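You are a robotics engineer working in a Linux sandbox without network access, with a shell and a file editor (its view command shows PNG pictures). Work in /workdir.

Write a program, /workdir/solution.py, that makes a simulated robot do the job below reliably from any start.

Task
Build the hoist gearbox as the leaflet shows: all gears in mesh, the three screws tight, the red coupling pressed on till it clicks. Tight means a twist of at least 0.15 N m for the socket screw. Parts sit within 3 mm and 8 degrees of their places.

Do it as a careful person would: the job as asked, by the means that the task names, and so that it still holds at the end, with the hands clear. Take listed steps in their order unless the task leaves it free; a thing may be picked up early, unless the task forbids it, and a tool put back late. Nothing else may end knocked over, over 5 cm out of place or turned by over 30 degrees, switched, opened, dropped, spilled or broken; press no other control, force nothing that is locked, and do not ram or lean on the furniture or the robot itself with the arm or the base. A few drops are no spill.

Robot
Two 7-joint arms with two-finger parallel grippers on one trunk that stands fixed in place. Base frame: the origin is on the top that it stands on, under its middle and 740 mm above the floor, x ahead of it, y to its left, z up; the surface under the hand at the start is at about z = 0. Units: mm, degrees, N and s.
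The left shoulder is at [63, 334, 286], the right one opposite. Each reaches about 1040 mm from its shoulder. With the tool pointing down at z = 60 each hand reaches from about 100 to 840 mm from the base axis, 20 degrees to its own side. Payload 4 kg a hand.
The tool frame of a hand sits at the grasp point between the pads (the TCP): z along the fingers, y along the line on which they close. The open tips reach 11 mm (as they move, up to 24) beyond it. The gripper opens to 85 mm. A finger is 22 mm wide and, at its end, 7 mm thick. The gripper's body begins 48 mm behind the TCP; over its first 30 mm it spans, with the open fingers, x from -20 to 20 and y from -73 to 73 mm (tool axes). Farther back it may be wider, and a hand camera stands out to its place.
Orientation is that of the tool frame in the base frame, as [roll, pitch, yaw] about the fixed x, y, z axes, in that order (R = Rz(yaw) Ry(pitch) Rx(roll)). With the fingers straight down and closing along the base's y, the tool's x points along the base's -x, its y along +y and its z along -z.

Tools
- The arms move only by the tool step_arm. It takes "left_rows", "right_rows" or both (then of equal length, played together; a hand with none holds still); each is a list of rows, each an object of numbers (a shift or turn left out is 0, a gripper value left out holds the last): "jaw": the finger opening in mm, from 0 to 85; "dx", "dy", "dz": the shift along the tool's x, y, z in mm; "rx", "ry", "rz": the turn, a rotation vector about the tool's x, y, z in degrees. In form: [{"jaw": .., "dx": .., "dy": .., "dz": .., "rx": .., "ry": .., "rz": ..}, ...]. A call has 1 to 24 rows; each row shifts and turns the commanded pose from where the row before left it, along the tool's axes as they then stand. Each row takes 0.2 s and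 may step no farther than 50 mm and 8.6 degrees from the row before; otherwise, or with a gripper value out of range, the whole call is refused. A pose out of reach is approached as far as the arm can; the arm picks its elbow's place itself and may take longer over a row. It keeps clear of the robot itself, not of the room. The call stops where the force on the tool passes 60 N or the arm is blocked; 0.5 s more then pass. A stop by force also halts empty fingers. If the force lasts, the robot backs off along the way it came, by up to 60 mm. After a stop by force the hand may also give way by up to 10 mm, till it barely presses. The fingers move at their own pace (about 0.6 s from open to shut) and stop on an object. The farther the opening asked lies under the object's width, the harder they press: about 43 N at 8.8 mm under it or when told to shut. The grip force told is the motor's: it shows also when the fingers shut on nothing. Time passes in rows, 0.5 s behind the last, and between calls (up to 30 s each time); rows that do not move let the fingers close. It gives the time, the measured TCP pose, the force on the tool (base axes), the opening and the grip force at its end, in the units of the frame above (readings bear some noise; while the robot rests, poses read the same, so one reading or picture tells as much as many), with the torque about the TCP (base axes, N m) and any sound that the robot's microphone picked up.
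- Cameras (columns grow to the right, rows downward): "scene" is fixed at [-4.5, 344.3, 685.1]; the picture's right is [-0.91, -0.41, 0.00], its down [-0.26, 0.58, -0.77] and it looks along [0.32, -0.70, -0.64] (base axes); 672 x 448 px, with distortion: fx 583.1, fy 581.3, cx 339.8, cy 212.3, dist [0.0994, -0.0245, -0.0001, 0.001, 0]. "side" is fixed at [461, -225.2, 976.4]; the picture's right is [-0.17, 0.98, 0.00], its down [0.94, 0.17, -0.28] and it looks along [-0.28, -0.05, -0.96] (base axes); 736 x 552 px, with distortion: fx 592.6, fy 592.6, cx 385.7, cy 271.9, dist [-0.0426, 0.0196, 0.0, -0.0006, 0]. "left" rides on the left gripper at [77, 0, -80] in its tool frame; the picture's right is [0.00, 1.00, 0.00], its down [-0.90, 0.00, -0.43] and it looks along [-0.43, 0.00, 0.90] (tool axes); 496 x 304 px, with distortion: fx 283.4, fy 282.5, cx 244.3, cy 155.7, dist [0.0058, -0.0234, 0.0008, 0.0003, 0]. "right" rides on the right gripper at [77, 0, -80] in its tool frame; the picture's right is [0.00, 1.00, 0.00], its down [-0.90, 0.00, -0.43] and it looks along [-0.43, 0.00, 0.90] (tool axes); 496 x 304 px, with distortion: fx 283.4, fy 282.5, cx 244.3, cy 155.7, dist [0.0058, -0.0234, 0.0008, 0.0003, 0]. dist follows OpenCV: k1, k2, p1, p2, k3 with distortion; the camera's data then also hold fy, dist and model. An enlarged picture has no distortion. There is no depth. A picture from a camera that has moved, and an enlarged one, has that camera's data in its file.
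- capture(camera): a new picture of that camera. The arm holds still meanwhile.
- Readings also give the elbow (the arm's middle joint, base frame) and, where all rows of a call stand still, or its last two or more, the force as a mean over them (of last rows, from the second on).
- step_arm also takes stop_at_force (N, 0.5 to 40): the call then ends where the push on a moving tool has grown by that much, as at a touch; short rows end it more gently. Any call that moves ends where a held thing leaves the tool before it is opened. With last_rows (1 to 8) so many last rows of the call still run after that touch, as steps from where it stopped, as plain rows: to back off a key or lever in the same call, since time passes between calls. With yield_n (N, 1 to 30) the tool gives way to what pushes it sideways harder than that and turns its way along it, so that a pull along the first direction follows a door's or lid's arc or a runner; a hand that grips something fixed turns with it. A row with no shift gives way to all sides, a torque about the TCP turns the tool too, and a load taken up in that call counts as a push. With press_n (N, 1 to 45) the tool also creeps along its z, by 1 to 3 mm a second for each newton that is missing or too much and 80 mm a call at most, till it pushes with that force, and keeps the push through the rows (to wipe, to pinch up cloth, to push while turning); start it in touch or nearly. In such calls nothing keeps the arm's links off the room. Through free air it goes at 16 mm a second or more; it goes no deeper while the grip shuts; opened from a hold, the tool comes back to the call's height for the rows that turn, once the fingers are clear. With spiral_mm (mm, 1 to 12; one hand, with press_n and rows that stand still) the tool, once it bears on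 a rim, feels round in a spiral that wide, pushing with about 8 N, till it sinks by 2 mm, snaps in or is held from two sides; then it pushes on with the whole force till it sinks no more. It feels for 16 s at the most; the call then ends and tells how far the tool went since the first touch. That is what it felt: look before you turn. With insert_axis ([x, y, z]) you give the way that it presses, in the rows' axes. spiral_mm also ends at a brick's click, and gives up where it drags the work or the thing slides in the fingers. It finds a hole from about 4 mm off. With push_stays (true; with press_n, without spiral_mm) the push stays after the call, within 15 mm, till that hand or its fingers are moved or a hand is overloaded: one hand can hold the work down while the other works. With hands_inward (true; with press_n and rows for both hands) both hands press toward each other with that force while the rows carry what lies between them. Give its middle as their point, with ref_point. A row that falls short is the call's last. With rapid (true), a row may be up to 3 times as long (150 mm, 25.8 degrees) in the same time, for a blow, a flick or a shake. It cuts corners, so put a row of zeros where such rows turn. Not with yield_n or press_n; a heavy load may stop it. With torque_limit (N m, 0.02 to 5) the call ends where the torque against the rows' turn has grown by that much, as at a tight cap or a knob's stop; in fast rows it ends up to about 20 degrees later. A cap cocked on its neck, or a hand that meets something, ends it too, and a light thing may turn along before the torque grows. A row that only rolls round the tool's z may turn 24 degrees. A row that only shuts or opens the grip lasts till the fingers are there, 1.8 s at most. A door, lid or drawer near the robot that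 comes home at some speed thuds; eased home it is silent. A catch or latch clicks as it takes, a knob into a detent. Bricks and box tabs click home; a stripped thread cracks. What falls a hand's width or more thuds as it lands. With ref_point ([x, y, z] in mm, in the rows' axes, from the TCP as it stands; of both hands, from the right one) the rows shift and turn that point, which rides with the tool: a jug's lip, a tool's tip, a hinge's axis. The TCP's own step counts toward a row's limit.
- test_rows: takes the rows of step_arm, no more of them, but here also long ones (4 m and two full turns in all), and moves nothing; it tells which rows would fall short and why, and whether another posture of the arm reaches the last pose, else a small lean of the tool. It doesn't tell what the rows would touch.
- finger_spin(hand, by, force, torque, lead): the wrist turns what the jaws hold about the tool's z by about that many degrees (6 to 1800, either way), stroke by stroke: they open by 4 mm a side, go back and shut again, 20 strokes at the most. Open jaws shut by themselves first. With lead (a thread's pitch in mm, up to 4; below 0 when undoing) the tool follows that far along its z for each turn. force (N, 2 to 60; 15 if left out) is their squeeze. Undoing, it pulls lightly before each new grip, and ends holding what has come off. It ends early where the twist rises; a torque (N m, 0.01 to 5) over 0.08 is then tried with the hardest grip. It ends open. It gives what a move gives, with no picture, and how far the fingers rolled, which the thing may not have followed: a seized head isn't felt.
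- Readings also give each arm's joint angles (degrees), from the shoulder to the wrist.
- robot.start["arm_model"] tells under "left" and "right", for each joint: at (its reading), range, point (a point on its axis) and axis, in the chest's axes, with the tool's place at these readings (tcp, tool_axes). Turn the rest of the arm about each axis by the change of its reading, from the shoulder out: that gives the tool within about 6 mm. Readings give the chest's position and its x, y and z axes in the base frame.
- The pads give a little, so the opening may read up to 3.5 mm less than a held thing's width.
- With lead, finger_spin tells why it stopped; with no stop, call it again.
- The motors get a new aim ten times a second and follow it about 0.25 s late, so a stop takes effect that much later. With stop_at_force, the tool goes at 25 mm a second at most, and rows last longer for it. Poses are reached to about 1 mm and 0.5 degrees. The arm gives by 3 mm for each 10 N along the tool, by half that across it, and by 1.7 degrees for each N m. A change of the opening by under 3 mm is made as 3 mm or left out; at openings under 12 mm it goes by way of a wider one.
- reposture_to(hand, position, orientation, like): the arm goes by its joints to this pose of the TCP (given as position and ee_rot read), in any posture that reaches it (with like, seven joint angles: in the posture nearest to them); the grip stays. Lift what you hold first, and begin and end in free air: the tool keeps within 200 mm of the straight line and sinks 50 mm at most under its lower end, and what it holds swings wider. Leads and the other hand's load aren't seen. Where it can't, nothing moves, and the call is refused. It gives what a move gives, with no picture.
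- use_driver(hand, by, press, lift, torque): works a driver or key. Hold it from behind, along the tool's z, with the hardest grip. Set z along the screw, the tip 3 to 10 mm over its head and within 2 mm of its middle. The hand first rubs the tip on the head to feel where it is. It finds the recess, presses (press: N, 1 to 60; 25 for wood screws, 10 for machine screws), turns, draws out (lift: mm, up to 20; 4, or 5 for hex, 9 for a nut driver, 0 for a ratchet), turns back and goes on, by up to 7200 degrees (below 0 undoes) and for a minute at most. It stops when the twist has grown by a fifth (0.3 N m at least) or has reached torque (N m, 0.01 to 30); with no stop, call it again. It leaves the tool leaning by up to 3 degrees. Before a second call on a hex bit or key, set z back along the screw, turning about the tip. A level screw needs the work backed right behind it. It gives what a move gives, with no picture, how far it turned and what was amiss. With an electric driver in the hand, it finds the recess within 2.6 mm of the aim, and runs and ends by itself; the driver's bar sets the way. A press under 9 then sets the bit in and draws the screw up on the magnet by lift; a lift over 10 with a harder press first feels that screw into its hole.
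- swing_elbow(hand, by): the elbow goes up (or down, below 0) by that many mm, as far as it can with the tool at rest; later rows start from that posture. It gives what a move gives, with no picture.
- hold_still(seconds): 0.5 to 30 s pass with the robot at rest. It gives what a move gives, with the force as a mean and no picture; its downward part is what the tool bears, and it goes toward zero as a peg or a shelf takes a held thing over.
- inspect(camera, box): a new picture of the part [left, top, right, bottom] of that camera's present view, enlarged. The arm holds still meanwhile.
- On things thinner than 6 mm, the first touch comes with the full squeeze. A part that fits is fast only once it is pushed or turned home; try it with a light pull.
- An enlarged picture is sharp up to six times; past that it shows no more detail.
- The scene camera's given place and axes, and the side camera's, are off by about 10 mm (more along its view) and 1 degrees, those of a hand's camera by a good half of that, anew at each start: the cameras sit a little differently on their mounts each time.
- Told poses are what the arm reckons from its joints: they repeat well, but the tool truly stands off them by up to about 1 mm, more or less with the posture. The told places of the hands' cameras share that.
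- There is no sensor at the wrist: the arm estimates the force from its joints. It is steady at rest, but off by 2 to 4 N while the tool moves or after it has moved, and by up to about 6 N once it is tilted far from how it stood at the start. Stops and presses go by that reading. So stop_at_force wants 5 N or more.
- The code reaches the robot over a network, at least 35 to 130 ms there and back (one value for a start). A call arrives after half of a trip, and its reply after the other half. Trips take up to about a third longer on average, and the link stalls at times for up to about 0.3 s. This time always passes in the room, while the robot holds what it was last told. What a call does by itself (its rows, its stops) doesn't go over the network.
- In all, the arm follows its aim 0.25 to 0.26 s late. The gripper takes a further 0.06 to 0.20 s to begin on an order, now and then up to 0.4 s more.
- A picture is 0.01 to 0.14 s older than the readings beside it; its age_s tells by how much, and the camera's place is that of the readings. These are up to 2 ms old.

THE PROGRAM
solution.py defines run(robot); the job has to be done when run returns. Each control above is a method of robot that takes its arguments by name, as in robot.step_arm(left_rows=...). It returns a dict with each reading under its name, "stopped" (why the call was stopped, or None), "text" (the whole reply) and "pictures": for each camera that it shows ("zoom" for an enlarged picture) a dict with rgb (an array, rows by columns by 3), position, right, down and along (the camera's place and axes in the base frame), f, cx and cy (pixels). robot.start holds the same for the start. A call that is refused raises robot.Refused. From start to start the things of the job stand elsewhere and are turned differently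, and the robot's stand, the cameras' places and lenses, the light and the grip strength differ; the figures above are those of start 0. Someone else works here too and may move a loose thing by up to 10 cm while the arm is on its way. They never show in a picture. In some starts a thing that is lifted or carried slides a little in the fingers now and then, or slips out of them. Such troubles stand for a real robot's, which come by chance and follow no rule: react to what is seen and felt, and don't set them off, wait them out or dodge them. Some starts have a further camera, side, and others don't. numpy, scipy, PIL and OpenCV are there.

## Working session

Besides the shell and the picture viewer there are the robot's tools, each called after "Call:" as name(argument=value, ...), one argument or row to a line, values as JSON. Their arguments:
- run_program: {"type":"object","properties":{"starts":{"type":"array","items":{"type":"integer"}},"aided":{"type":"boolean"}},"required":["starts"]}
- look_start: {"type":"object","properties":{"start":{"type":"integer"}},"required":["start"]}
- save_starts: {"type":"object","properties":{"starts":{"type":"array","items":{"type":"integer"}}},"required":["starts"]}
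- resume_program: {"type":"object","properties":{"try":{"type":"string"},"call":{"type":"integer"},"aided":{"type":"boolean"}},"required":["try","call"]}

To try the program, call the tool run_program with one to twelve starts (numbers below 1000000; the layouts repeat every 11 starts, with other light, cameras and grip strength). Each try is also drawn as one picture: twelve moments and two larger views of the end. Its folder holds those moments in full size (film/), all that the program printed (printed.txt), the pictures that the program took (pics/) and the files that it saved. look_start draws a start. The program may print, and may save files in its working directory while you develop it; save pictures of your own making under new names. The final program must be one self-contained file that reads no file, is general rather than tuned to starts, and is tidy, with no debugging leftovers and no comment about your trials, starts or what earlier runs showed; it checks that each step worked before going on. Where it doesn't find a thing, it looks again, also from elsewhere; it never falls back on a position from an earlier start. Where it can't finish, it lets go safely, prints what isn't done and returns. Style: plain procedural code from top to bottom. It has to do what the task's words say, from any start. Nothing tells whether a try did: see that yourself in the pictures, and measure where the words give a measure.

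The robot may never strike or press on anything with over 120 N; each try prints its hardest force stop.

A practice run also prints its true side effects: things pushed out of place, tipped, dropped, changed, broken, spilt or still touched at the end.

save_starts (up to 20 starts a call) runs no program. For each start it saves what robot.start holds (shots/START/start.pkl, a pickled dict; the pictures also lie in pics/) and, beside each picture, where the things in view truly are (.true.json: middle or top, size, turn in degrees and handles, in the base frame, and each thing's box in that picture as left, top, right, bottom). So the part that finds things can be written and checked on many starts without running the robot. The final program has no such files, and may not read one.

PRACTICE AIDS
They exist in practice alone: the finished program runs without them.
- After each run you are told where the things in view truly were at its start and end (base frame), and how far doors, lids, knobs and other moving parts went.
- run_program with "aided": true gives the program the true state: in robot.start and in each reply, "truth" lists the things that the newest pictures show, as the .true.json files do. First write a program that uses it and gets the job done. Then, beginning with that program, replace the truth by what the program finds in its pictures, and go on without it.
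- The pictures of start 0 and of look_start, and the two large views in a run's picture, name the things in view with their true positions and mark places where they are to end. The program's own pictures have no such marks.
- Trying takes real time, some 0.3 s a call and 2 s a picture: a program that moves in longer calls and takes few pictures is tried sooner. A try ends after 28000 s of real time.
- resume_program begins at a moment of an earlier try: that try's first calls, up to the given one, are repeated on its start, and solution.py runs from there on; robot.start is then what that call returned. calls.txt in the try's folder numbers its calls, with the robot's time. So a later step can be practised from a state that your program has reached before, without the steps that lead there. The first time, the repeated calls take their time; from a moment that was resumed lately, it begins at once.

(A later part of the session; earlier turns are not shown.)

View /workdir/v/sc0.png

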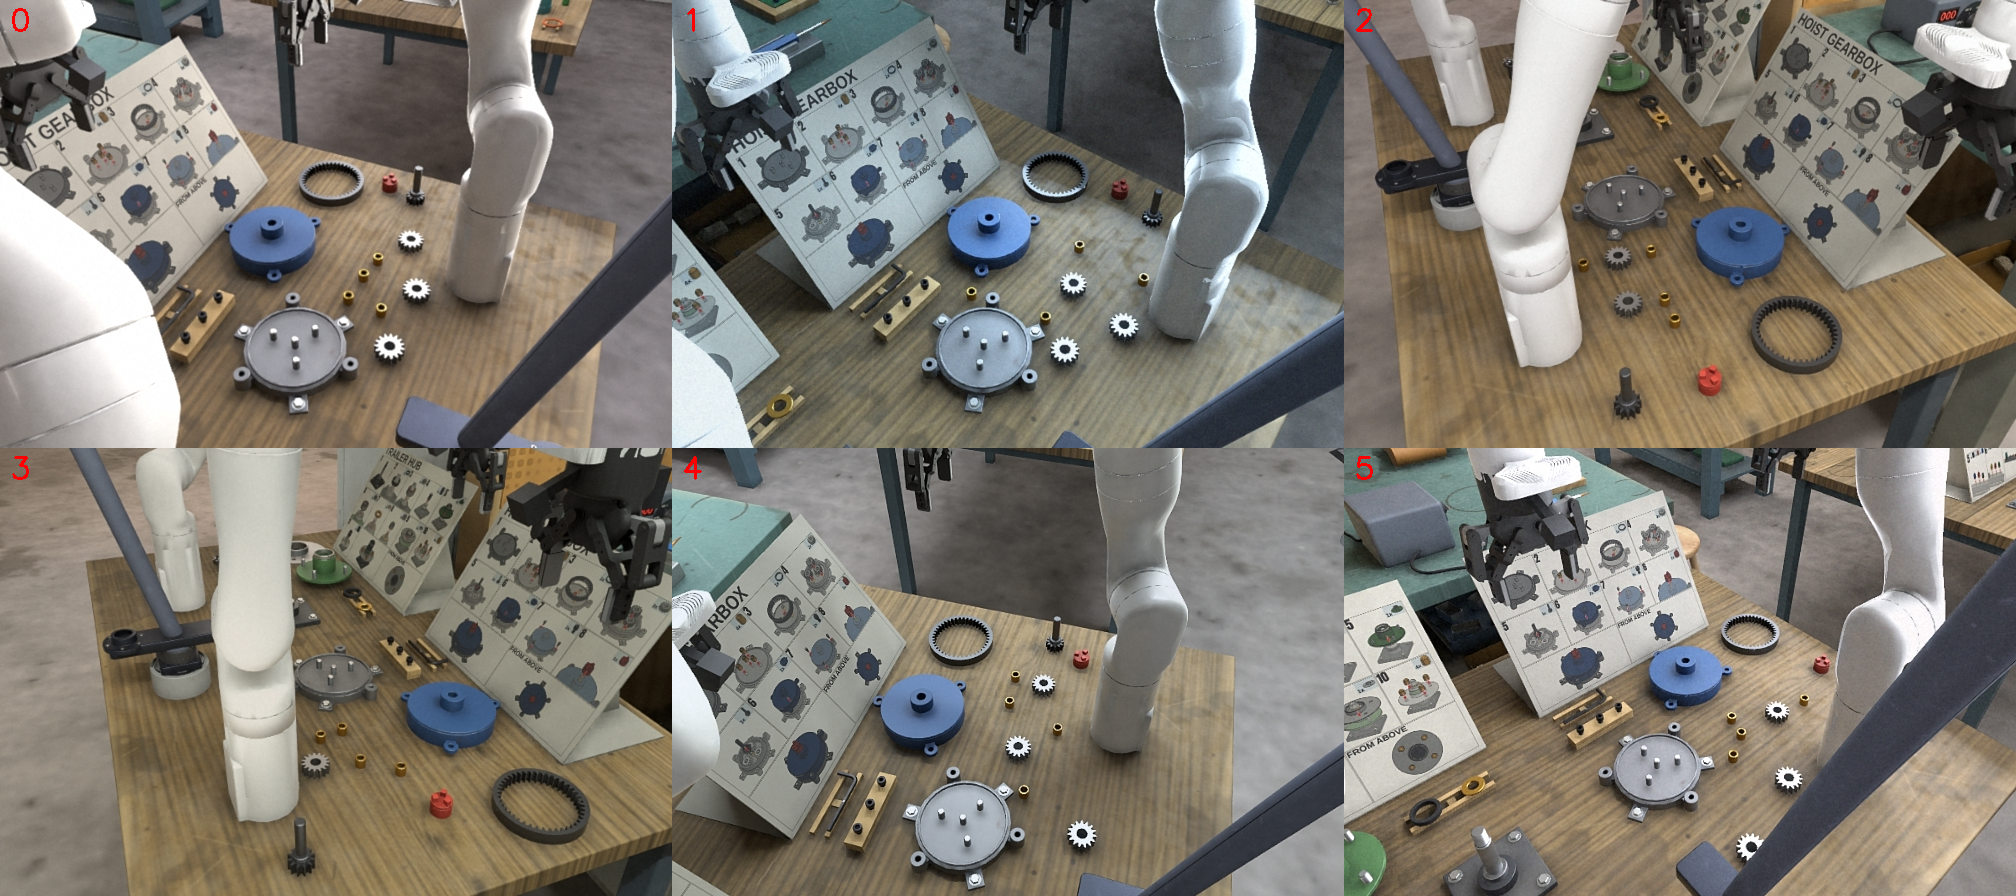

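View /workdir/v/sc1.png

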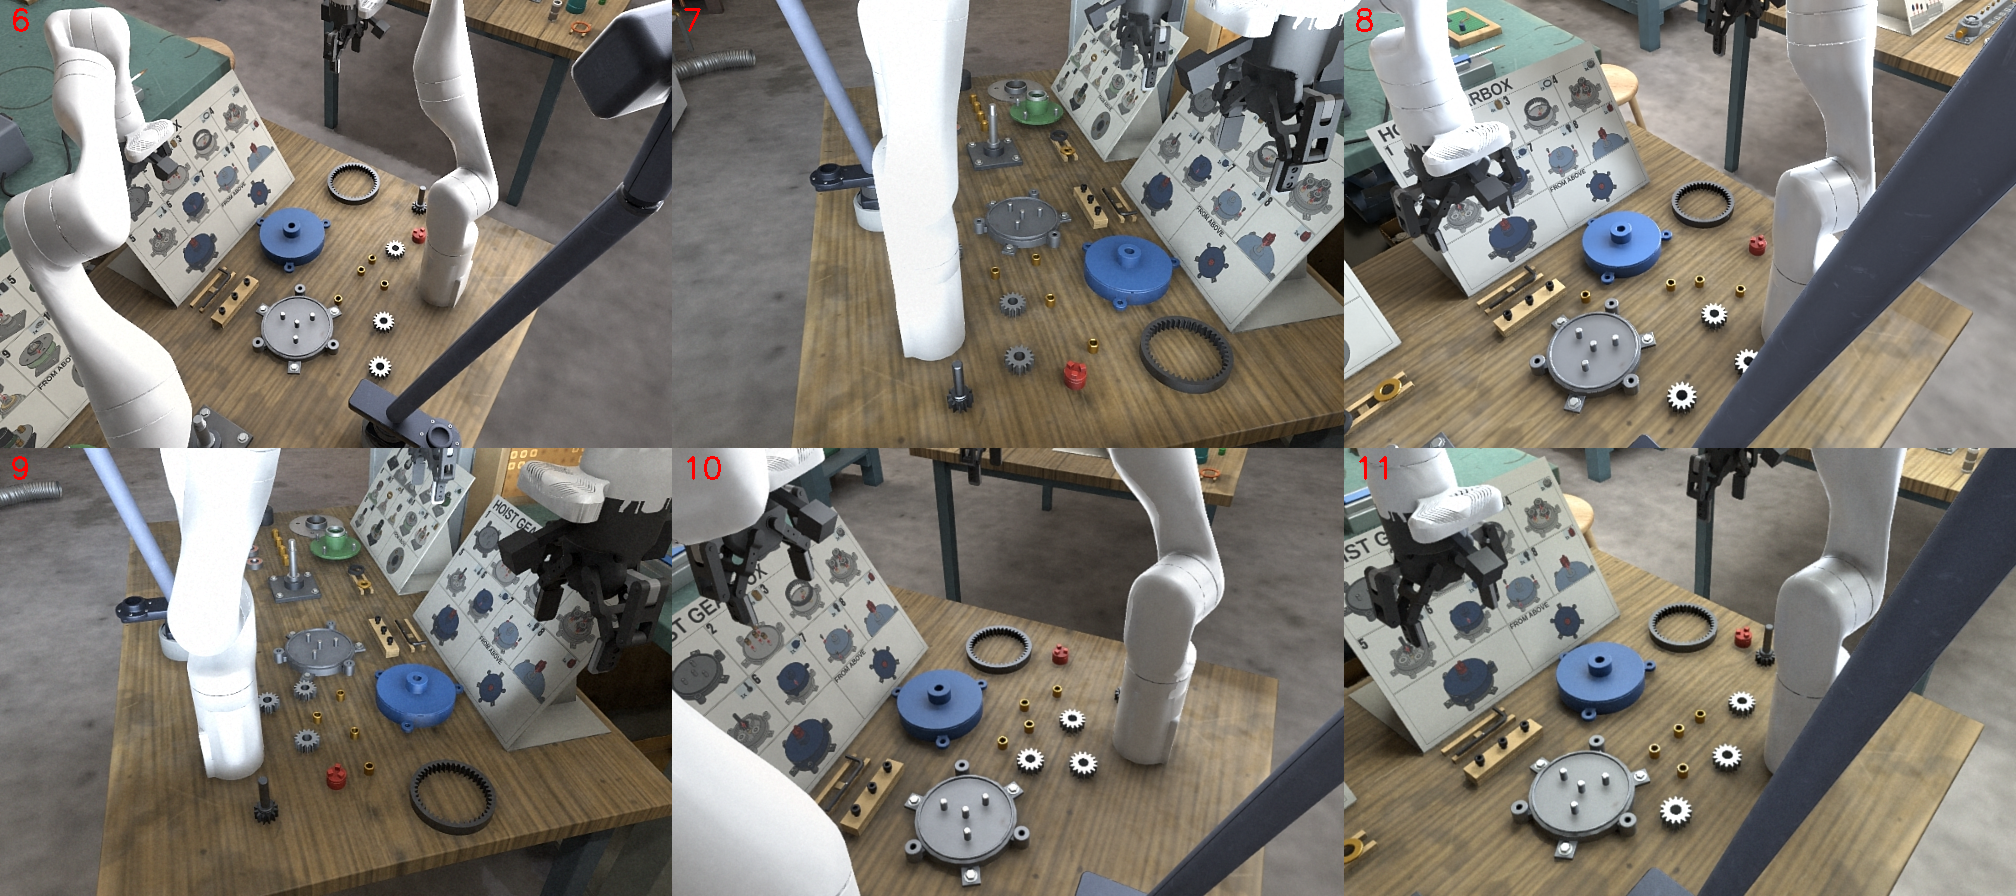

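```bash
cd /workdir; python3 -c "
import json,glob
for s in range(13):
    T={}
    for f in glob.glob(f'shots/{s}/pics/*.true.json'):
        for t in json.load(open(f))['things']:
            T[(t['name'],tuple(t['centre']))]=t
    print('---',s)
    last=None
    for k in sorted(T):
        t=T[k]
        if k[0]!=last: print(); print(' ',k[0],end=': ')
        last=k[0]
        print([int(x) for x in t['centre']],int(t['yaw']),end='; ')
    print()
" | grep -v '^$'
```

```text
--- 0
  bronze bush: [171, -205, 8] -59; [214, -304, 8] -116; [222, -260, 8] -102; [225, -207, 8] -126; 
  drive coupling: [266, -501, 15] -87; 
  gearbox cover: [384, -280, 27] -30; 
  hex key: [455, -75, 13] -90; 
  leaflet: [584, -215, 133] -90; 
  planet gear: [135, -263, 8] -94; [136, -145, 8] -75; [179, -367, 8] -65; 
  ring gear: [371, -463, 9] -82; 
  socket screw: [395, -115, 22] -90; [395, -75, 22] -90; [395, -35, 22] -90; 
  sun gear shaft: [210, -486, 38] -81; 
--- 1
  bronze bush: [132, -347, 8] -104; [215, -190, 8] -82; [252, -342, 8] -84; [334, -156, 8] -100; 
  drive coupling: [267, -500, 15] -84; 
  gearbox cover: [384, -280, 27] -30; 
  hex key: [455, -75, 13] -90; 
  leaflet: [584, -215, 133] -90; 
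  planet gear: [112, -250, 8] -92; [159, -160, 8] -67; [216, -269, 8] -93; 
  ring gear: [383, -460, 9] -93; 
  socket screw: [395, -115, 22] -90; [395, -75, 22] -90; [395, -35, 22] -90; 
  sun gear shaft: [188, -477, 38] -126; 
--- 2
  bronze bush: [144, -215, 8] -67; [231, -376, 8] -120; [233, -333, 8] -88; [252, -228, 8] -101; 
  drive coupling: [232, -488, 15] -81; 
  gearbox cover: [384, -280, 27] -30; 
  hex key: [455, -75, 13] -90; 
  leaflet: [586, -206, 133] -89; 
  planet gear: [77, -105, 8] -89; [181, -320, 8] -72; [199, -222, 8] -66; 
  ring gear: [377, -463, 9] -103; 
  socket screw: [395, -115, 22] -90; [395, -75, 22] -90; [395, -35, 22] -90; 
  sun gear shaft: [125, -476, 38] -109; 
--- 3
  bronze bush: [174, -243, 8] -89; [209, -318, 8] -92; [212, -237, 8] -118; [258, -355, 8] -75; 
  drive coupling: [275, -441, 15] -73; 
  gearbox cover: [384, -280, 27] -30; 
  hex key: [455, -75, 13] -90; 
  leaflet: [584, -215, 133] -90; 
  planet gear: [106, -130, 8] -117; [125, -206, 8] -84; [144, -302, 8] -91; 
  ring gear: [401, -485, 9] -94; 
  socket screw: [395, -115, 22] -90; [395, -75, 22] -90; [395, -35, 22] -90; 
  sun gear shaft: [69, -458, 38] -94; 
--- 4
  bronze bush: [158, -299, 8] -71; [182, -167, 8] -115; [252, -332, 8] -69; [259, -395, 8] -102; 
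  drive coupling: [150, -469, 15] -119; 
  gearbox cover: [384, -280, 27] -30; 
  hex key: [455, -75, 13] -90; 
  leaflet: [584, -215, 133] -90; 
  planet gear: [83, -121, 8] -54; [204, -389, 8] -62; [212, -243, 8] -83; 
  ring gear: [386, -459, 9] -94; 
  socket screw: [395, -115, 22] -90; [395, -75, 22] -90; [395, -35, 22] -90; 
  sun gear shaft: [207, -499, 38] -78; 
--- 5
  bronze bush: [192, -202, 8] -95; [198, -395, 8] -95; [217, -247, 8] -73; [254, -261, 8] -115; 
  drive coupling: [237, -497, 15] -65; 
  gearbox cover: [384, -280, 27] -30; 
  hex key: [455, -75, 13] -90; 
  planet gear: [59, -104, 8] -76; [101, -235, 8] -91; [210, -333, 8] -65; 
  ring gear: [403, -467, 9] -89; 
  socket screw: [395, -115, 22] -90; [395, -75, 22] -90; [395, -35, 22] -90; 
  sun gear shaft: [91, -422, 38] -119; 
  thrust washer: [420, 145, 12] -90; 
--- 6
  bronze bush: [157, -269, 8] -55; [212, -313, 8] -87; [217, -274, 8] -80; [220, -187, 8] -61; 
  drive coupling: [155, -424, 15] -107; 
  gearbox cover: [384, -280, 27] -30; 
  hex key: [455, -75, 13] -90; 
  leaflet: [584, -215, 133] -90; 
  planet gear: [76, -102, 8] -121; [117, -191, 8] -41; [182, -363, 8] -98; 
  ring gear: [361, -486, 9] -90; 
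  socket screw: [395, -115, 22] -90; [395, -75, 22] -90; [395, -35, 22] -90; 
  sun gear shaft: [193, -501, 38] -89; 
--- 7
  bronze bush: [175, -223, 8] -116; [247, -307, 8] -115; [251, -205, 8] -97; [280, -409, 8] -111; 
  drive coupling: [238, -455, 15] -119; 
  gearbox cover: [384, -280, 27] -30; 
  hex key: [455, -75, 13] -90; 
  leaflet: [584, -215, 133] -90; 
  planet gear: [111, -146, 8] -67; [171, -409, 8] -54; [187, -302, 8] -44; 
  ring gear: [402, -449, 9] -88; 
  socket screw: [395, -115, 22] -90; [395, -75, 22] -90; [395, -35, 22] -90; 
  sun gear shaft: [81, -452, 38] -71; 
--- 8
  bronze bush: [166, -335, 8] -62; [230, -303, 8] -108; [261, -264, 8] -118; [347, -148, 8] -74; 
  drive coupling: [208, -438, 15] -87; 
  gearbox cover: [384, -280, 27] -30; 
  hex key: [455, -75, 13] -90; 
  planet gear: [70, -235, 8] -65; [106, -127, 8] -97; [165, -266, 8] -57; 
  ring gear: [360, -459, 9] -89; 
  socket screw: [395, -115, 22] -90; [395, -75, 22] -90; [395, -35, 22] -90; 
  sun gear shaft: [201, -507, 38] -101; 
  thrust washer: [420, 145, 12] -90; 
--- 9
  bronze bush: [207, -280, 8] -85; [259, -412, 8] -93; [259, -332, 8] -60; [260, -233, 8] -93; 
  drive coupling: [204, -419, 15] -58; 
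  gearbox cover: [384, -280, 27] -30; 
  hex key: [455, -75, 13] -90; 
  leaflet: [584, -215, 133] -90; 
  planet gear: [129, -220, 8] -85; [178, -330, 8] -76; [201, -204, 8] -84; 
  ring gear: [363, -491, 9] -90; 
  socket screw: [395, -115, 22] -90; [395, -75, 22] -90; [395, -35, 22] -90; 
  sun gear shaft: [92, -451, 38] -113; 
--- 10
  bronze bush: [220, -380, 8] -100; [235, -284, 8] -80; [260, -327, 8] -88; [262, -236, 8] -71; 
  drive coupling: [245, -471, 15] -54; 
  gearbox cover: [384, -280, 27] -30; 
  hex key: [455, -75, 13] -90; 
  leaflet: [584, -195, 133] -90; 
  planet gear: [131, -242, 8] -57; [174, -323, 8] -59; [208, -218, 8] -73; 
  ring gear: [360, -448, 9] -91; 
  socket screw: [395, -115, 22] -90; [395, -75, 22] -90; [395, -35, 22] -90; 
  sun gear shaft: [109, -415, 38] -123; 
--- 11
  bronze bush: [171, -205, 8] -59; [214, -304, 8] -116; [222, -260, 8] -102; [225, -207, 8] -126; 
  drive coupling: [266, -501, 15] -87; 
  gearbox cover: [384, -280, 27] -30; 
  hex key: [455, -75, 13] -90; 
  leaflet: [584, -215, 133] -90; 
  planet gear: [135, -263, 8] -94; [136, -145, 8] -75; [179, -367, 8] -65; 
  ring gear: [371, -463, 9] -82; 
  socket screw: [395, -115, 22] -90; [395, -75, 22] -90; [395, -35, 22] -90; 
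  sun gear shaft: [210, -486, 38] -81; 
--- 12
  bronze bush: [132, -347, 8] -104; [215, -190, 8] -82; [252, -342, 8] -84; [334, -156, 8] -100; 
  drive coupling: [267, -500, 15] -84; 
  gearbox cover: [384, -280, 27] -30; 
  hex key: [455, -75, 13] -90; 
  leaflet: [584, -215, 133] -90; 
  planet gear: [112, -250, 8] -92; [159, -160, 8] -67; [216, -269, 8] -93; 
  ring gear: [383, -460, 9] -93; 
  socket screw: [395, -115, 22] -90; [395, -75, 22] -90; [395, -35, 22] -90; 
  sun gear shaft: [188, -477, 38] -126; 
```

```bash
cd /workdir; mkdir -p dev; cat > dev/lib0.py <<'EOF'
import numpy as np, cv2, pickle, time
from scipy.spatial.transform import Rotation as Rot
S = {}
def note(r):
    S['r'] = r
    return r
def pose(hand):
    r = S['r']
    return np.array(r[hand + '_position'], float), Rot.from_euler('xyz', r[hand + '_ee_rot'], degrees=True).as_matrix()
def down(yaw=0.0, pitch=0.0):
    return (Rot.from_euler('z', yaw, degrees=True) * Rot.from_euler('y', -pitch, degrees=True)).as_matrix() @ np.diag([-1., 1, -1])
def rows_to(p0, R0, p1, R1, step=40., turn=8., jaw=None, nmin=1):
    rv = Rot.from_matrix(R0.T @ R1).as_rotvec(degrees=True)
    n = max(nmin, int(np.ceil(max(np.linalg.norm(p1 - p0) / step, np.linalg.norm(rv) / turn))))
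    rows = []
    for i in range(n):
        R = R0 @ Rot.from_rotvec(rv * i / n, degrees=True).as_matrix()
        d = R.T @ (p1 - p0) / n
        row = dict(dx=d[0], dy=d[1], dz=d[2], rx=rv[0] / n, ry=rv[1] / n, rz=rv[2] / n)
        if jaw is not None: row['jaw'] = jaw
        rows.append({k: float(v) for k, v in row.items()})
    return rows
def go(robot, hand, p, R=None, step=40., turn=8., jaw=None, **kw):
    p0, R0 = pose(hand)
    R = R0 if R is None else R
    rows = rows_to(p0, R0, np.array(p, float), R, step, turn, jaw)
    for i in range(0, len(rows), 24):
        r = note(robot.step_arm(**{hand + '_rows': rows[i:i + 24]}, **kw))
        if r['stopped']: print('STOPPED', r['stopped']); break
    p1, R1 = pose(hand)
    print('go', hand, np.round(p, 1), 'err', np.round(p1 - p, 1), np.round(Rot.from_matrix(R1 @ R.T).as_rotvec(degrees=True), 1), r[hand + '_joint angles'], r[hand + '_wrist_force'], 't', r['time_s'])
    return r
EOF
cat dev/lib0.py > solution.py; cat >> solution.py <<'EOF'
def run(robot):
    note(robot.start)
    print([a for a in dir(robot) if not a.startswith('_')])
    r = go(robot, 'left', [400, 250, 350])
    print(r['text']); print(r.keys(), r['pictures'].keys())
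    go(robot, 'right', [380, -400, 330])
    go(robot, 'right', [380, -215, 250], down(0, 35))
    r = robot.capture(camera='right'); print(r['text']); print(r.keys())
    for box in ([0,0,250,152],[246,0,496,152],[0,152,250,304],[246,152,496,304]):
        r = robot.inspect(camera='right', box=box)
        print(r['text']); print({k:(v.shape if k=='rgb' else v) for k,v in r['pictures']['zoom'].items()})
    go(robot, 'right', [330, -215, 300], down(0, 35))
    r = robot.inspect(camera='right', box=[0,0,496,304])
    print({k:(v.shape if k=='rgb' else v) for k,v in r['pictures']['zoom'].items()})
    go(robot, 'right', [280, -115, 250], down(0, 0))
    r = robot.capture(camera='right')
    r = robot.inspect(camera='right', box=[0,0,496,304])
    r = robot.inspect(camera='right', box=[148,0,348,130])
    print({k:(v.shape if k=='rgb' else v) for k,v in r['pictures']['zoom'].items()})
    r = robot.inspect(camera='scene', box=[220,280,380,420])
    print({k:(v.shape if k=='rgb' else v) for k,v in r['pictures']['zoom'].items()})
EOF
```

```text
(no output)
```

Call:
run_program(
  starts=[0],
  aided=true,
)

```text
start 0: the program ran to its end; ended at 11 s after 15 calls; force stops 0; side effects: none; picture: runs/002_start0/film.png
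truly, at the start (base frame, mm): bronze bush middle [171.0, -205.0, 8.0], turned -59.0 degrees; bronze bush middle [225.0, -207.0, 8.0], turned -126.0 degrees; bronze bush middle [214.0, -304.0, 8.0], turned -116.0 degrees; bronze bush middle [222.0, -260.0, 8.0], turned -102.0 degrees; planet gear middle [136.0, -145.0, 8.0], turned -75.0 degrees; planet gear middle [135.0, -263.0, 8.0], turned -94.0 degrees; planet gear middle [179.0, -367.0, 8.0], turned -65.0 degrees; sun gear shaft middle [210.0, -486.0, 38.0], turned -81.0 degrees; ring gear middle [371.0, -463.0, 9.0], turned -82.0 degrees; gearbox cover middle [384.0, -280.0, 27.0], turned -30.0 degrees; socket screw middle [395.0, -35.0, 22.0], turned -90.0 degrees; socket screw middle [395.0, -75.0, 22.0], turned -90.0 degrees; socket screw middle [395.0, -115.0, 22.0], turned -90.0 degrees; drive coupling middle [266.0, -501.0, 15.0], turned -87.0 degrees; leaflet middle [584.0, -215.0, 133.0], turned -90.0 degrees; hex key middle [455.0, -75.0, 13.0], turned -90.0 degrees
truly, at the end (base frame, mm): bronze bush middle [171.0, -205.0, 8.0], turned -59.0 degrees; bronze bush middle [225.0, -207.0, 8.0], turned -126.0 degrees; bronze bush middle [214.0, -304.0, 8.0], turned -116.0 degrees; bronze bush middle [222.0, -260.0, 8.0], turned -102.0 degrees; planet gear middle [136.0, -145.0, 8.0], turned -75.0 degrees; planet gear middle [135.0, -263.0, 8.0], turned -94.0 degrees; planet gear middle [179.0, -367.0, 8.0], turned -65.0 degrees; sun gear shaft middle [210.0, -486.0, 38.0], turned -81.0 degrees; ring gear middle [371.0, -463.0, 9.0], turned -82.0 degrees; gearbox cover middle [384.0, -280.0, 27.0], turned -30.0 degrees; socket screw middle [395.0, -35.0, 22.0], turned -90.0 degrees; socket screw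 middle [395.0, -75.0, 22.0], turned -90.0 degrees; socket screw middle [395.0, -115.0, 22.0], turned -90.0 degrees; drive coupling middle [266.0, -501.0, 15.0], turned -87.0 degrees; hex key middle [455.0, -75.0, 13.0], turned -90.0 degrees; leaflet middle [584.0, 305.0, 133.0], turned -90.0 degrees
[-0.2, 1.0, 0.0] t 4.2
go right [ 380 -215  250] err [-0.6  0.5 -0.8] [-0.2  0.1 -0. ] [-46.8, -23.6, -59.8, 136.1, -26.6, 23.7, -175.6] [-0.9, 0.3, -0.7] t 7.3
taken
dict_keys(['stopped', 'text', 'taken', 'truth', 'pictures'])
1.94 times; it has an f, cx and cy of its own
{'position': array([ 270.4, -214.4,  272. ]), 'right': array([0.0024, 1.    , 0.0018]), 'down': array([ 0.4984, -0.0027,  0.867 ]), 'along': array([ 0.867 , -0.0012, -0.4984]), 'f': 549.2, 'cx': 484.8, 'cy': 311.2, 'age_s': 0.016, 'rgb': (305, 496, 3)}
1.94 times; it has an f, cx and cy of its own
{'position': array([ 270.5, -214.3,  272.2]), 'right': array([0.0019, 1.    , 0.0021]), 'down': array([ 0.4983, -0.0027,  0.867 ]), 'along': array([ 8.670e-01, -7.000e-04, -4.983e-01]), 'f': 548.5, 'cx': -3.4, 'cy': 310.8, 'age_s': 0.035, 'rgb': (305, 496, 3)}
1.94 times; it has an f, cx and cy of its own
{'position': array([ 270.6, -214.2,  272.2]), 'right': array([0.0018, 1.    , 0.0022]), 'down': array([ 0.4983, -0.0027,  0.867 ]), 'along': array([ 8.670e-01, -5.000e-04, -4.983e-01]), 'f': 551.2, 'cx': 484.8, 'cy': 9.0, 'age_s': 0.021, 'rgb': (305, 496, 3)}
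1.94 times; it has an f, cx and cy of its own
{'position': array([ 270.6, -214.2,  272.3]), 'right': array([0.0017, 1.    , 0.0022]), 'down': array([ 0.4983, -0.0028,  0.867 ]), 'along': array([ 8.670e-01, -4.000e-04, -4.983e-01]), 'f': 550.6, 'cx': -3.4, 'cy': 9.0, 'age_s': 0.041, 'rgb': (305, 496, 3)}
go right [ 330 -215  300] err [-0.6 -0.1  0.8] [ 0.3 -0.1 -0.1] [-36.9, -38.2, -39.6, 132.7, -30.9, 44.9, -168.1] [-0.9, 2.0, -0.7] t 8.9
{'position': array([ 220.7, -215. ,  322.9]), 'right': array([6.0e-04, 1.0e+00, 4.6e-03]), 'down': array([ 0.4935, -0.0043,  0.8697]), 'along': array([ 0.8697,  0.0018, -0.4935]), 'f': 276.5, 'cx': 244.2, 'cy': 156.6, 'age_s': 0.022, 'rgb': (305, 496, 3)}
go right [ 280 -115  250] err [1.2 0.  0.7] [-0.4  0.  -0. ] [-74.2, -41.6, -73.4, 111.9, -39.4, 84.0, -169.2] [-0.7, 0.1, -0.4] t 10.7
{'position': array([ 204.1, -115.2,  331.3]), 'right': array([-2.e-04,  1.e+00, -1.e-03]), 'down': array([9.047e-01, 6.000e-04, 4.262e-01]), 'along': array([ 4.262e-01, -8.000e-04, -9.047e-01]), 'f': 660.5, 'cx': 239.4, 'cy': 365.2, 'age_s': 0.027, 'rgb': (305, 496, 3)}
{'position': array([ -4.5, 344.3, 685.1]), 'right': array([-0.9116, -0.4111,  0.    ]), 'down': array([-0.2635,  0.5842, -0.7676]), 'along': array([ 0.3156, -0.6998, -0.6409]), 'f': 1889.8, 'cx': 464.1, 'cy': -219.2, 'age_s': 0.08, 'rgb': (448, 672, 3)}
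```

```bash
cd /workdir; ls -R runs/002_start0; cat runs/002_start0/printed.txt | cut -c1-400 | head -40; cat runs/002_start0/calls.txt
```

```text
runs/002_start0:
calls.txt
film
film.png
pics
printed.txt
solution.py

runs/002_start0/film:
00_0s.png
01_0s.png
02_0s.png
03_7s.png
04_7s.png
05_7s.png
06_7s.png
07_7s.png
08_7s.png
09_11s.png
10_11s.png
11_11s.png

runs/002_start0/pics:
000_left.json
000_left.png
000_right.json
000_right.png
000_scene.json
000_scene.png
000_side.json
000_side.png
005_right.json
005_right.png
006_zoom.json
006_zoom.png
007_zoom.json
007_zoom.png
008_zoom.json
008_zoom.png
009_zoom.json
009_zoom.png
011_zoom.json
011_zoom.png
013_right.json
013_right.png
014_zoom.json
014_zoom.png
015_zoom.json
015_zoom.png
016_zoom.json
016_zoom.png
['Refused', 'start']
go left [400 250 350] err [ 1.1 -0.4 -0.6] [ 0.   0.  -0.1] [14.4, 5.3, 1.6, 93.0, -0.1, 81.6, 167.2] [-0.8, 1.6, 1.0] t 3.2
time_s: 3.2
left_position: [401.1, 249.6, 349.4]
left_ee_rot: [-180.0, 0.0, 179.9]
left_wrist_force: [-0.8, 1.6, 1.0]
left_torque: [-0.46, -0.29, -0.13]
left_opening: 85.3
left_gripper_force: 0.2
left_joint angles: [14.4, 5.3, 1.6, 93.0, -0.1, 81.6, 167.2]
left_elbow: [99.0, 325.0, 705.0]
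right_position: [404.5, -452.6, 279.3]
right_ee_rot: [180.0, 0.0, -180.0]
right_wrist_force: [-0.1, 0.0, 0.5]
right_torque: [-0.02, 0.03, 0.01]
right_opening: 85.3
right_gripper_force: 0.1
right_joint angles: [24.3, 12.8, 54.4, 102.3, -11.1, 70.5, -146.9]
right_elbow: [152.9, -297.0, 695.0]
left joints allow a turn about the tool's z of: [10.0, -340.0]
chest position: [-0.0, 0.2, 285.8]
chest axes: [[1.0, 0.0, 0.0], [0.0, 1.0, 0.0], [0.0, 0.0, 1.0]]
dict_keys(['stopped', 'text', 'time_s', 'left_position', 'left_ee_rot', 'left_wrist_force', 'left_torque', 'left_opening', 'left_gripper_force', 'left_joint angles', 'left_elbow', 'right_position', 'right_ee_rot', 'right_wrist_force', 'right_torque', 'right_opening', 'right_gripper_force', 'right_joint angles', 'right_elbow', "left joints allow a turn about the tool's z of", 'chest position', 'che
go right [ 380 -400  330] err [ 0.6 -0.1  0.5] [-0.1 -0.2 -0. ] [36.5, 2.2, 51.7, 100.7, -1.7, 77.7, -164.5] [-0.2, 1.0, 0.0] t 4.2
go right [ 380 -215  250] err [-0.6  0.5 -0.8] [-0.2  0.1 -0. ] [-46.8, -23.6, -59.8, 136.1, -26.6, 23.7, -175.6] [-0.9, 0.3, -0.7] t 7.3
taken
dict_keys(['stopped', 'text', 'taken', 'truth', 'pictures'])
1.94 times; it has an f, cx and cy of its own
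{'position': array([ 270.4, -214.4,  272. ]), 'right': array([0.0024, 1.    , 0.0018]), 'down': array([ 0.4984, -0.0027,  0.867 ]), 'along': array([ 0.867 , -0.0012, -0.4984]), 'f': 549.2, 'cx': 484.8, 'cy': 311.2, 'age_s': 0.016, 'rgb': (305, 496, 3)}
1.94 times; it has an f, cx and cy of its own
{'position': array([ 270.5, -214.3,  272.2]), 'right': array([0.0019, 1.    , 0.0021]), 'down': array([ 0.4983, -0.0027,  0.867 ]), 'along': array([ 8.670e-01, -7.000e-04, -4.983e-01]), 'f': 548.5, 'cx': -3.4, 'cy': 310.8, 'age_s': 0.035, 'rgb': (305, 496, 3)}
1.94 times; it has an f, cx and cy of its own
{'position': array([ 270.6, -214.2,  272.2]), 'right': array([0.0018, 1.    , 0.0022]), 'down': array([ 0.4983, -0.0027,  0.867 ]), 'along': array([ 8.670e-01, -5.000e-04, -4.983e-01]), 'f': 551.2, 'cx': 484.8, 'cy': 9.0, 'age_s': 0.021, 'rgb': (305, 496, 3)}
1.94 times; it has an f, cx and cy of its own
{'position': array([ 270.6, -214.2,  272.3]), 'right': array([0.0017, 1.    , 0.0022]), 'down': array([ 0.4983, -0.0028,  0.867 ]), 'along': array([ 8.670e-01, -4.000e-04, -4.983e-01]), 'f': 550.6, 'cx': -3.4, 'cy': 9.0, 'age_s': 0.041, 'rgb': (305, 496, 3)}
go right [ 330 -215  300] err [-0.6 -0.1  0.8] [ 0.3 -0.1 -0.1] [-36.9, -38.2, -39.6, 132.7, -30.9, 44.9, -168.1] [-0.9, 2.0, -0.7] t 8.9
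{'position': array([ 220.7, -215. ,  322.9]), 'right': array([6.0e-04, 1.0e+00, 4.6e-03]), 'down': array([ 0.4935, -0.0043,  0.8697]), 'along': array([ 0.8697,  0.0018, -0.4935]), 'f': 276.5, 'cx': 244.2, 'cy': 156.6, 'age_s': 0.022, 'rgb': (305, 496, 3)}
go right [ 280 -115  250] err [1.2 0.  0.7] [-0.4  0.  -0. ] [-74.2, -41.6, -73.4, 111.9, -39.4, 84.0, -169.2] [-0.7, 0.1, -0.4] t 10.7
{'position': array([ 204.1, -115.2,  331.3]), 'right': array([-2.e-04,  1.e+00, -1.e-03]), 'down': array([9.047e-01, 6.000e-04, 4.262e-01]), 'along': array([ 4.262e-01, -8.000e-04, -9.047e-01]), 'f': 660.5, 'cx': 239.4, 'cy': 365.2, 'age_s': 0.027, 'rgb': (305, 496, 3)}
{'position': array([ -4.5, 344.3, 685.1]), 'right': array([-0.9116, -0.4111,  0.    ]), 'down': array([-0.2635,  0.5842, -0.7676]), 'along': array([ 0.3156, -0.6998, -0.6409]), 'f': 1889.8, 'cx': 464.1, 'cy': -219.2, 'age_s': 0.08, 'rgb': (448, 672, 3)}
1 3.2 s step_arm
2 4.2 s step_arm
3 7.3 s step_arm
4 7.4 s capture
5 7.5 s inspect
6 7.7 s inspect
7 7.8 s inspect
8 7.9 s inspect
9 8.9 s step_arm
10 9.0 s inspect
11 10.7 s step_arm
12 10.8 s capture
13 10.9 s inspect
14 11.0 s inspect
15 11.1 s inspect
```

View /workdir/runs/002_start0/film.png

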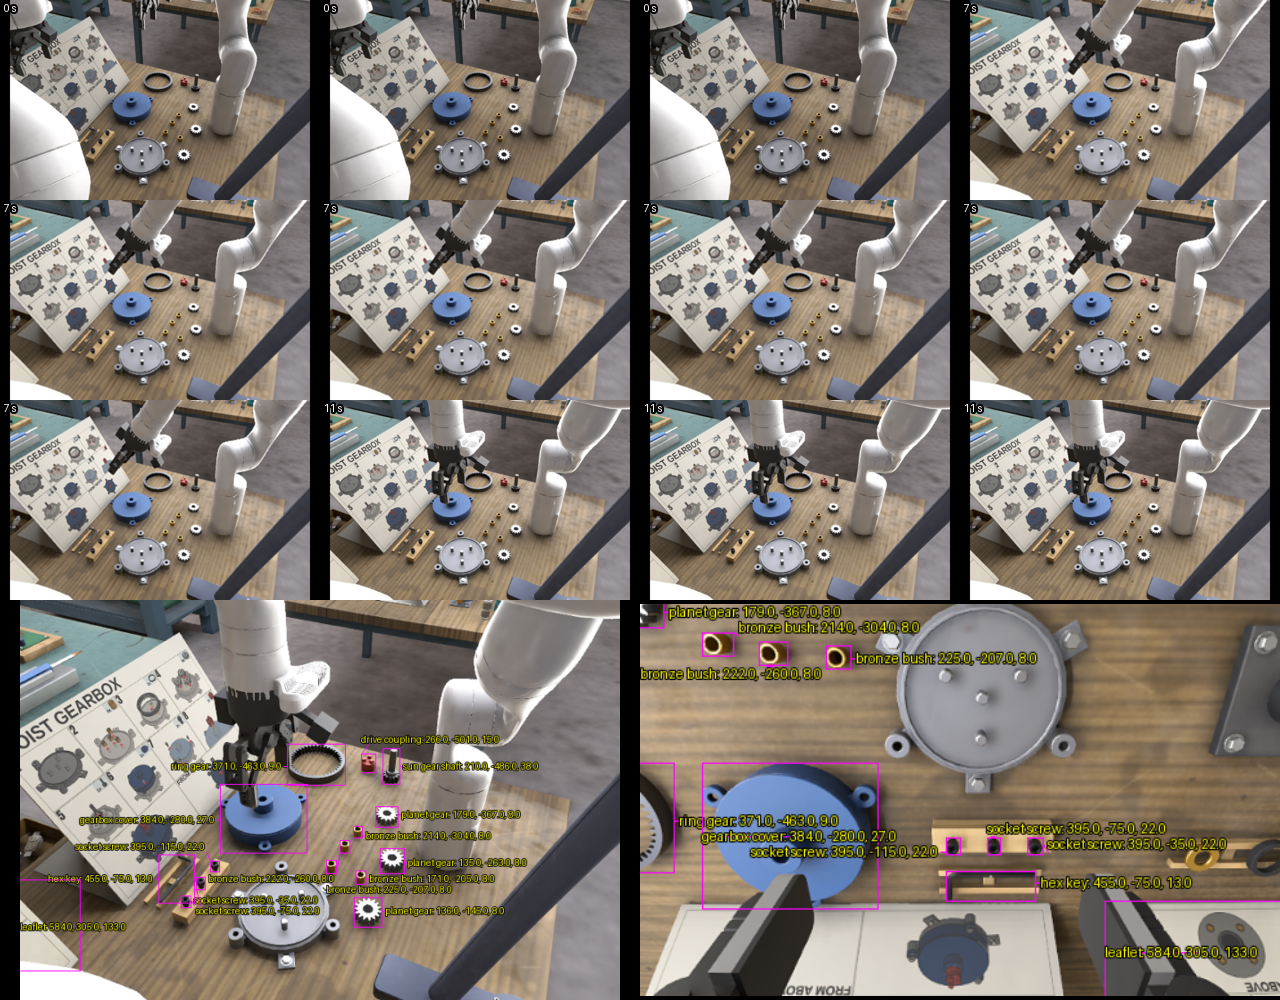

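```bash
cd /workdir; python3 -c "
import cv2,numpy as np
p='runs/002_start0/pics/'
I=[cv2.imread(p+f'00{i}_zoom.png') for i in (6,7,8,9)]
im=np.vstack([np.hstack(I[:2]),np.hstack(I[2:])])[::-1,::-1]
cv2.imwrite('v/a.png',cv2.resize(im,None,fx=1.7,fy=1.7,interpolation=cv2.INTER_CUBIC))
a=cv2.imread(p+'015_zoom.png');b=cv2.imread(p+'016_zoom.png')
cv2.imwrite('v/b.png',np.hstack([cv2.resize(a,None,fx=448*1.5/305,fy=448*1.5/305,interpolation=cv2.INTER_CUBIC),cv2.resize(b,None,fx=1.5,fy=1.5,interpolation=cv2.INTER_CUBIC)]))
"
```

```text
(no output)
```

View /workdir/v/a.png

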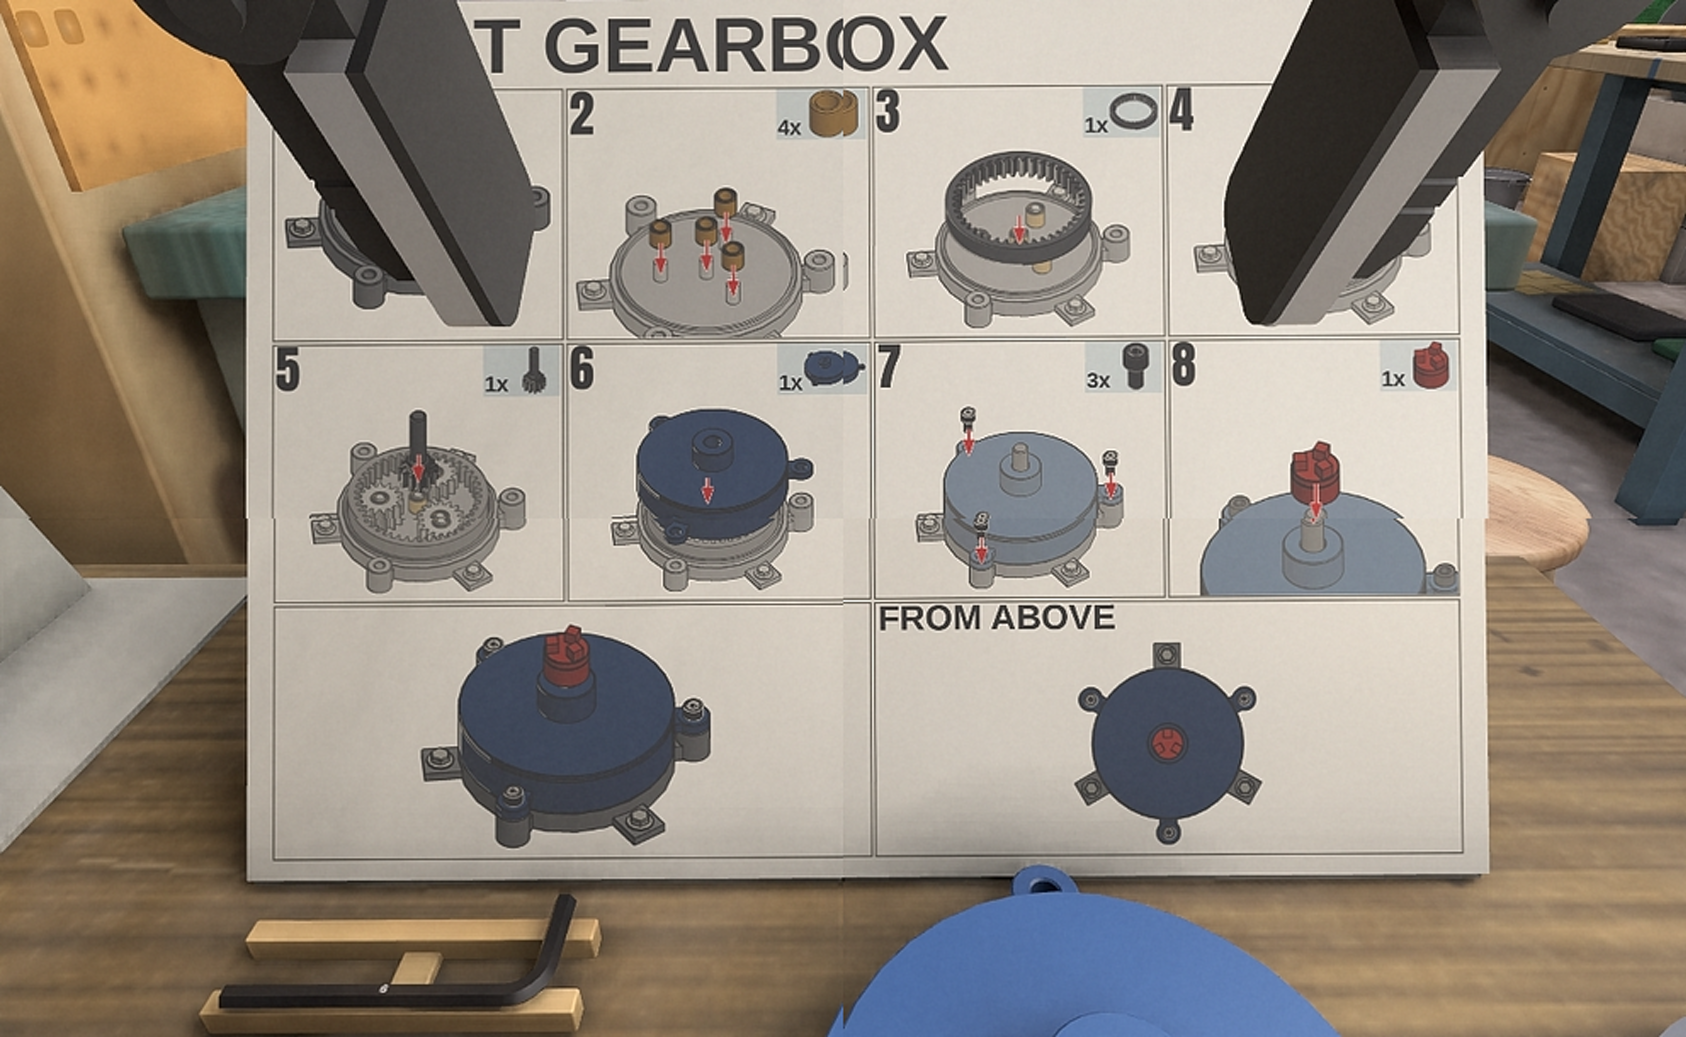

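View /workdir/v/b.png

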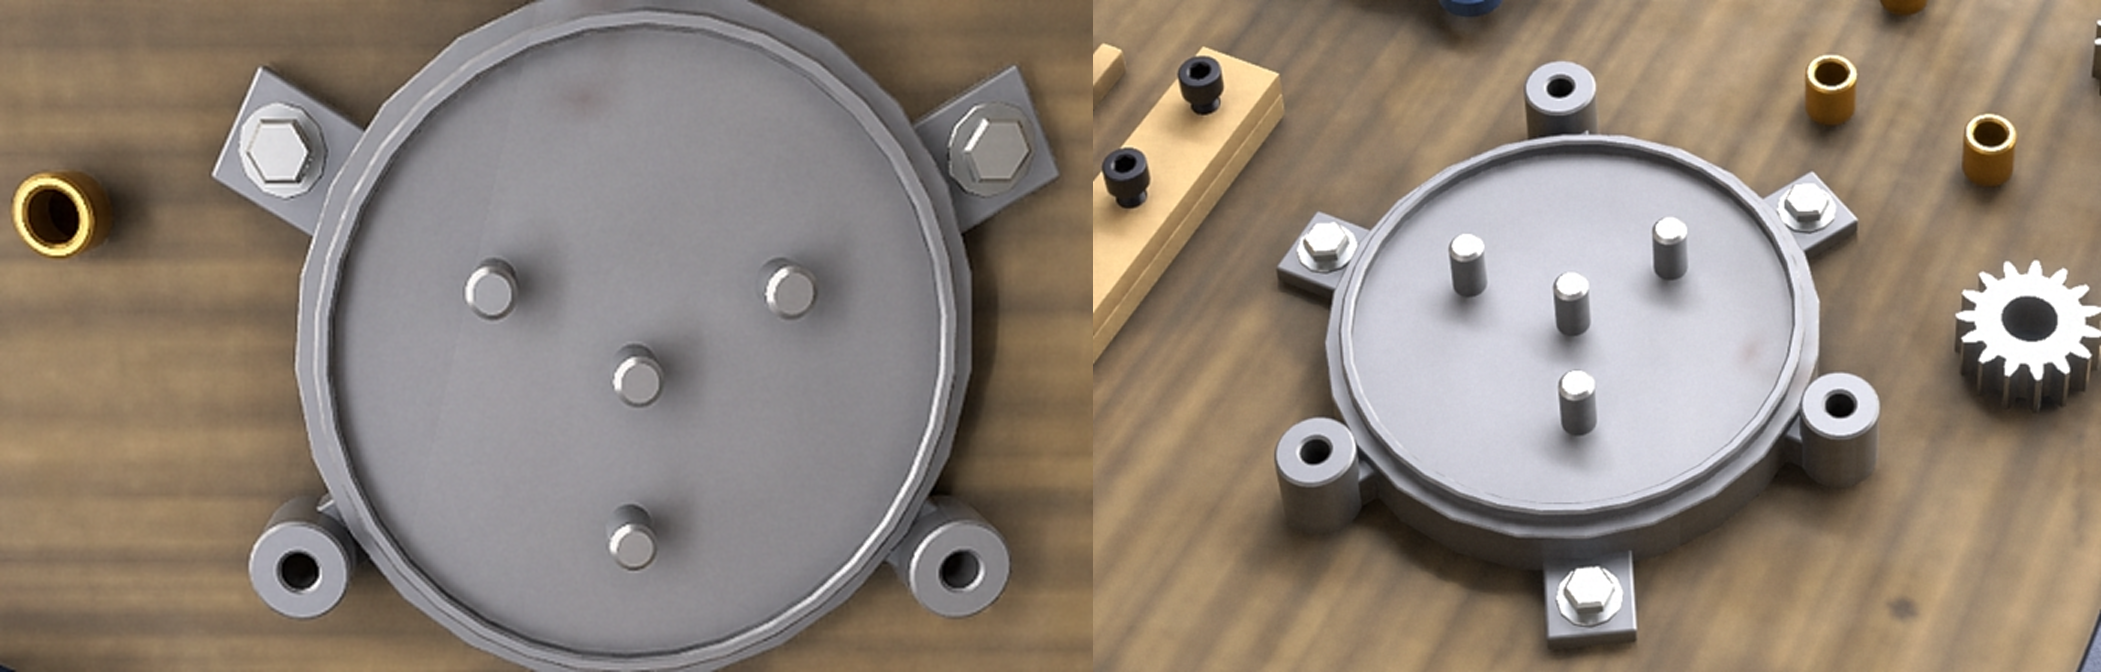

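```bash
cd /workdir; cat >> dev/lib0.py <<'EOF'
def project(c, P):
    d = np.asarray(P, float) - c['position']
    z = d @ c['along']
    return np.stack([c['cx'] + c['f'] * (d @ c['right']) / z, c['cy'] + c.get('fy', c['f']) * (d @ c['down']) / z], -1)
def handcam(hand):
    p, R = pose(hand)
    return dict(position=p + R @ [77, 0, -80], right=R @ [0, 1, 0], down=R @ [-0.903, 0, -0.43], along=R @ [-0.43, 0, 0.903], f=283.4, cx=244.3, cy=155.7)
def zoom(robot, hand, P, rad, name=None, cam=None):
    c = cam or handcam(hand)
    uv = project(c, P); z = (np.asarray(P) - c['position']) @ c['along']
    h = max(rad * c['f'] / z, 25.5); w = h * 496 / 304
    W, H = (496, 304) if cam is None else cam['rgb'].shape[1::-1]
    box = [max(0, uv[0] - w), max(0, uv[1] - h), min(W, uv[0] + w), min(H, uv[1] + h)]
    r = robot.inspect(camera=hand, box=[int(round(b)) for b in box])
    z = r['pictures']['zoom']
    if name:
        pickle.dump((z, pose('right'), r.get('truth')), open(name + '.pkl', 'wb'))
        cv2.imwrite(name + '.png', z['rgb'][:, :, ::-1])
    return z
EOF
cat dev/lib0.py > solution.py; cat >> solution.py <<'EOF'
def run(robot):
    note(robot.start)
    r = go(robot, 'left', [400, 250, 350])
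    go(robot, 'right', [380, -400, 330])
    go(robot, 'right', [380, -215, 300], down(0, 35))
    n = np.array([-0.866, 0, 0.5]); u = np.array([0.5, 0, 0.866])
    for i, (y, h) in enumerate([(-365, 205), (-365, 118), (-315, 45), (-165,205)]):
        P = np.array([487, y, 0]) + u * h
        go(robot, 'right', [380, y, 280], down(0, 35))
        zoom(robot, 'right', P, 48, f'leaf{i}')
    go(robot, 'right', [380, -400, 250], down(0, 0))
    go(robot, 'right', [290, -490, 140], down(0, 0))
    zoom(robot, 'right', [266, -501, 15], 22, 'coup_top')
    zoom(robot, 'right', [210, -486, 50], 35, 'sun_top')
    zoom(robot, 'right', [371, -463, 9], 65, 'ring0')
    go(robot, 'right', [400, -463, 140], down(0, 0))
    zoom(robot, 'right', [371, -463, 9], 68, 'ring1')
    go(robot, 'right', [400, -280, 140], down(0, 0))
    zoom(robot, 'right', [384, -280, 30], 90, 'cover1')
    zoom(robot, 'right', [384, -280, 50], 22, 'cover2')
    go(robot, 'right', [400, -75, 140], down(0, 0))
    zoom(robot, 'right', [455, -75, 13], 35, 'key')
    zoom(robot, 'right', [395, -75, 25], 15, 'screw')
    go(robot, 'right', [250, -230, 100], down(0, 0))
    zoom(robot, 'right', [225, -207, 8], 12, 'bush')
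    go(robot, 'right', [220, -150, 100], down(0, 0))
    zoom(robot, 'right', [136, -145, 12], 28, 'planet')
    zoom(robot, 'right', [384, -280, 30], 60, 'cover3')
    go(robot, 'right', [260, -330, 140], down(0, 0))
    go(robot, 'right', [260, -400, 120], down(-90, 25))
    zoom(robot, 'right', [266, -501, 15], 22, 'coup_side')
    zoom(robot, 'right', [210, -486, 38], 42, 'sun_side')
EOF
```

```text
(no output)
```

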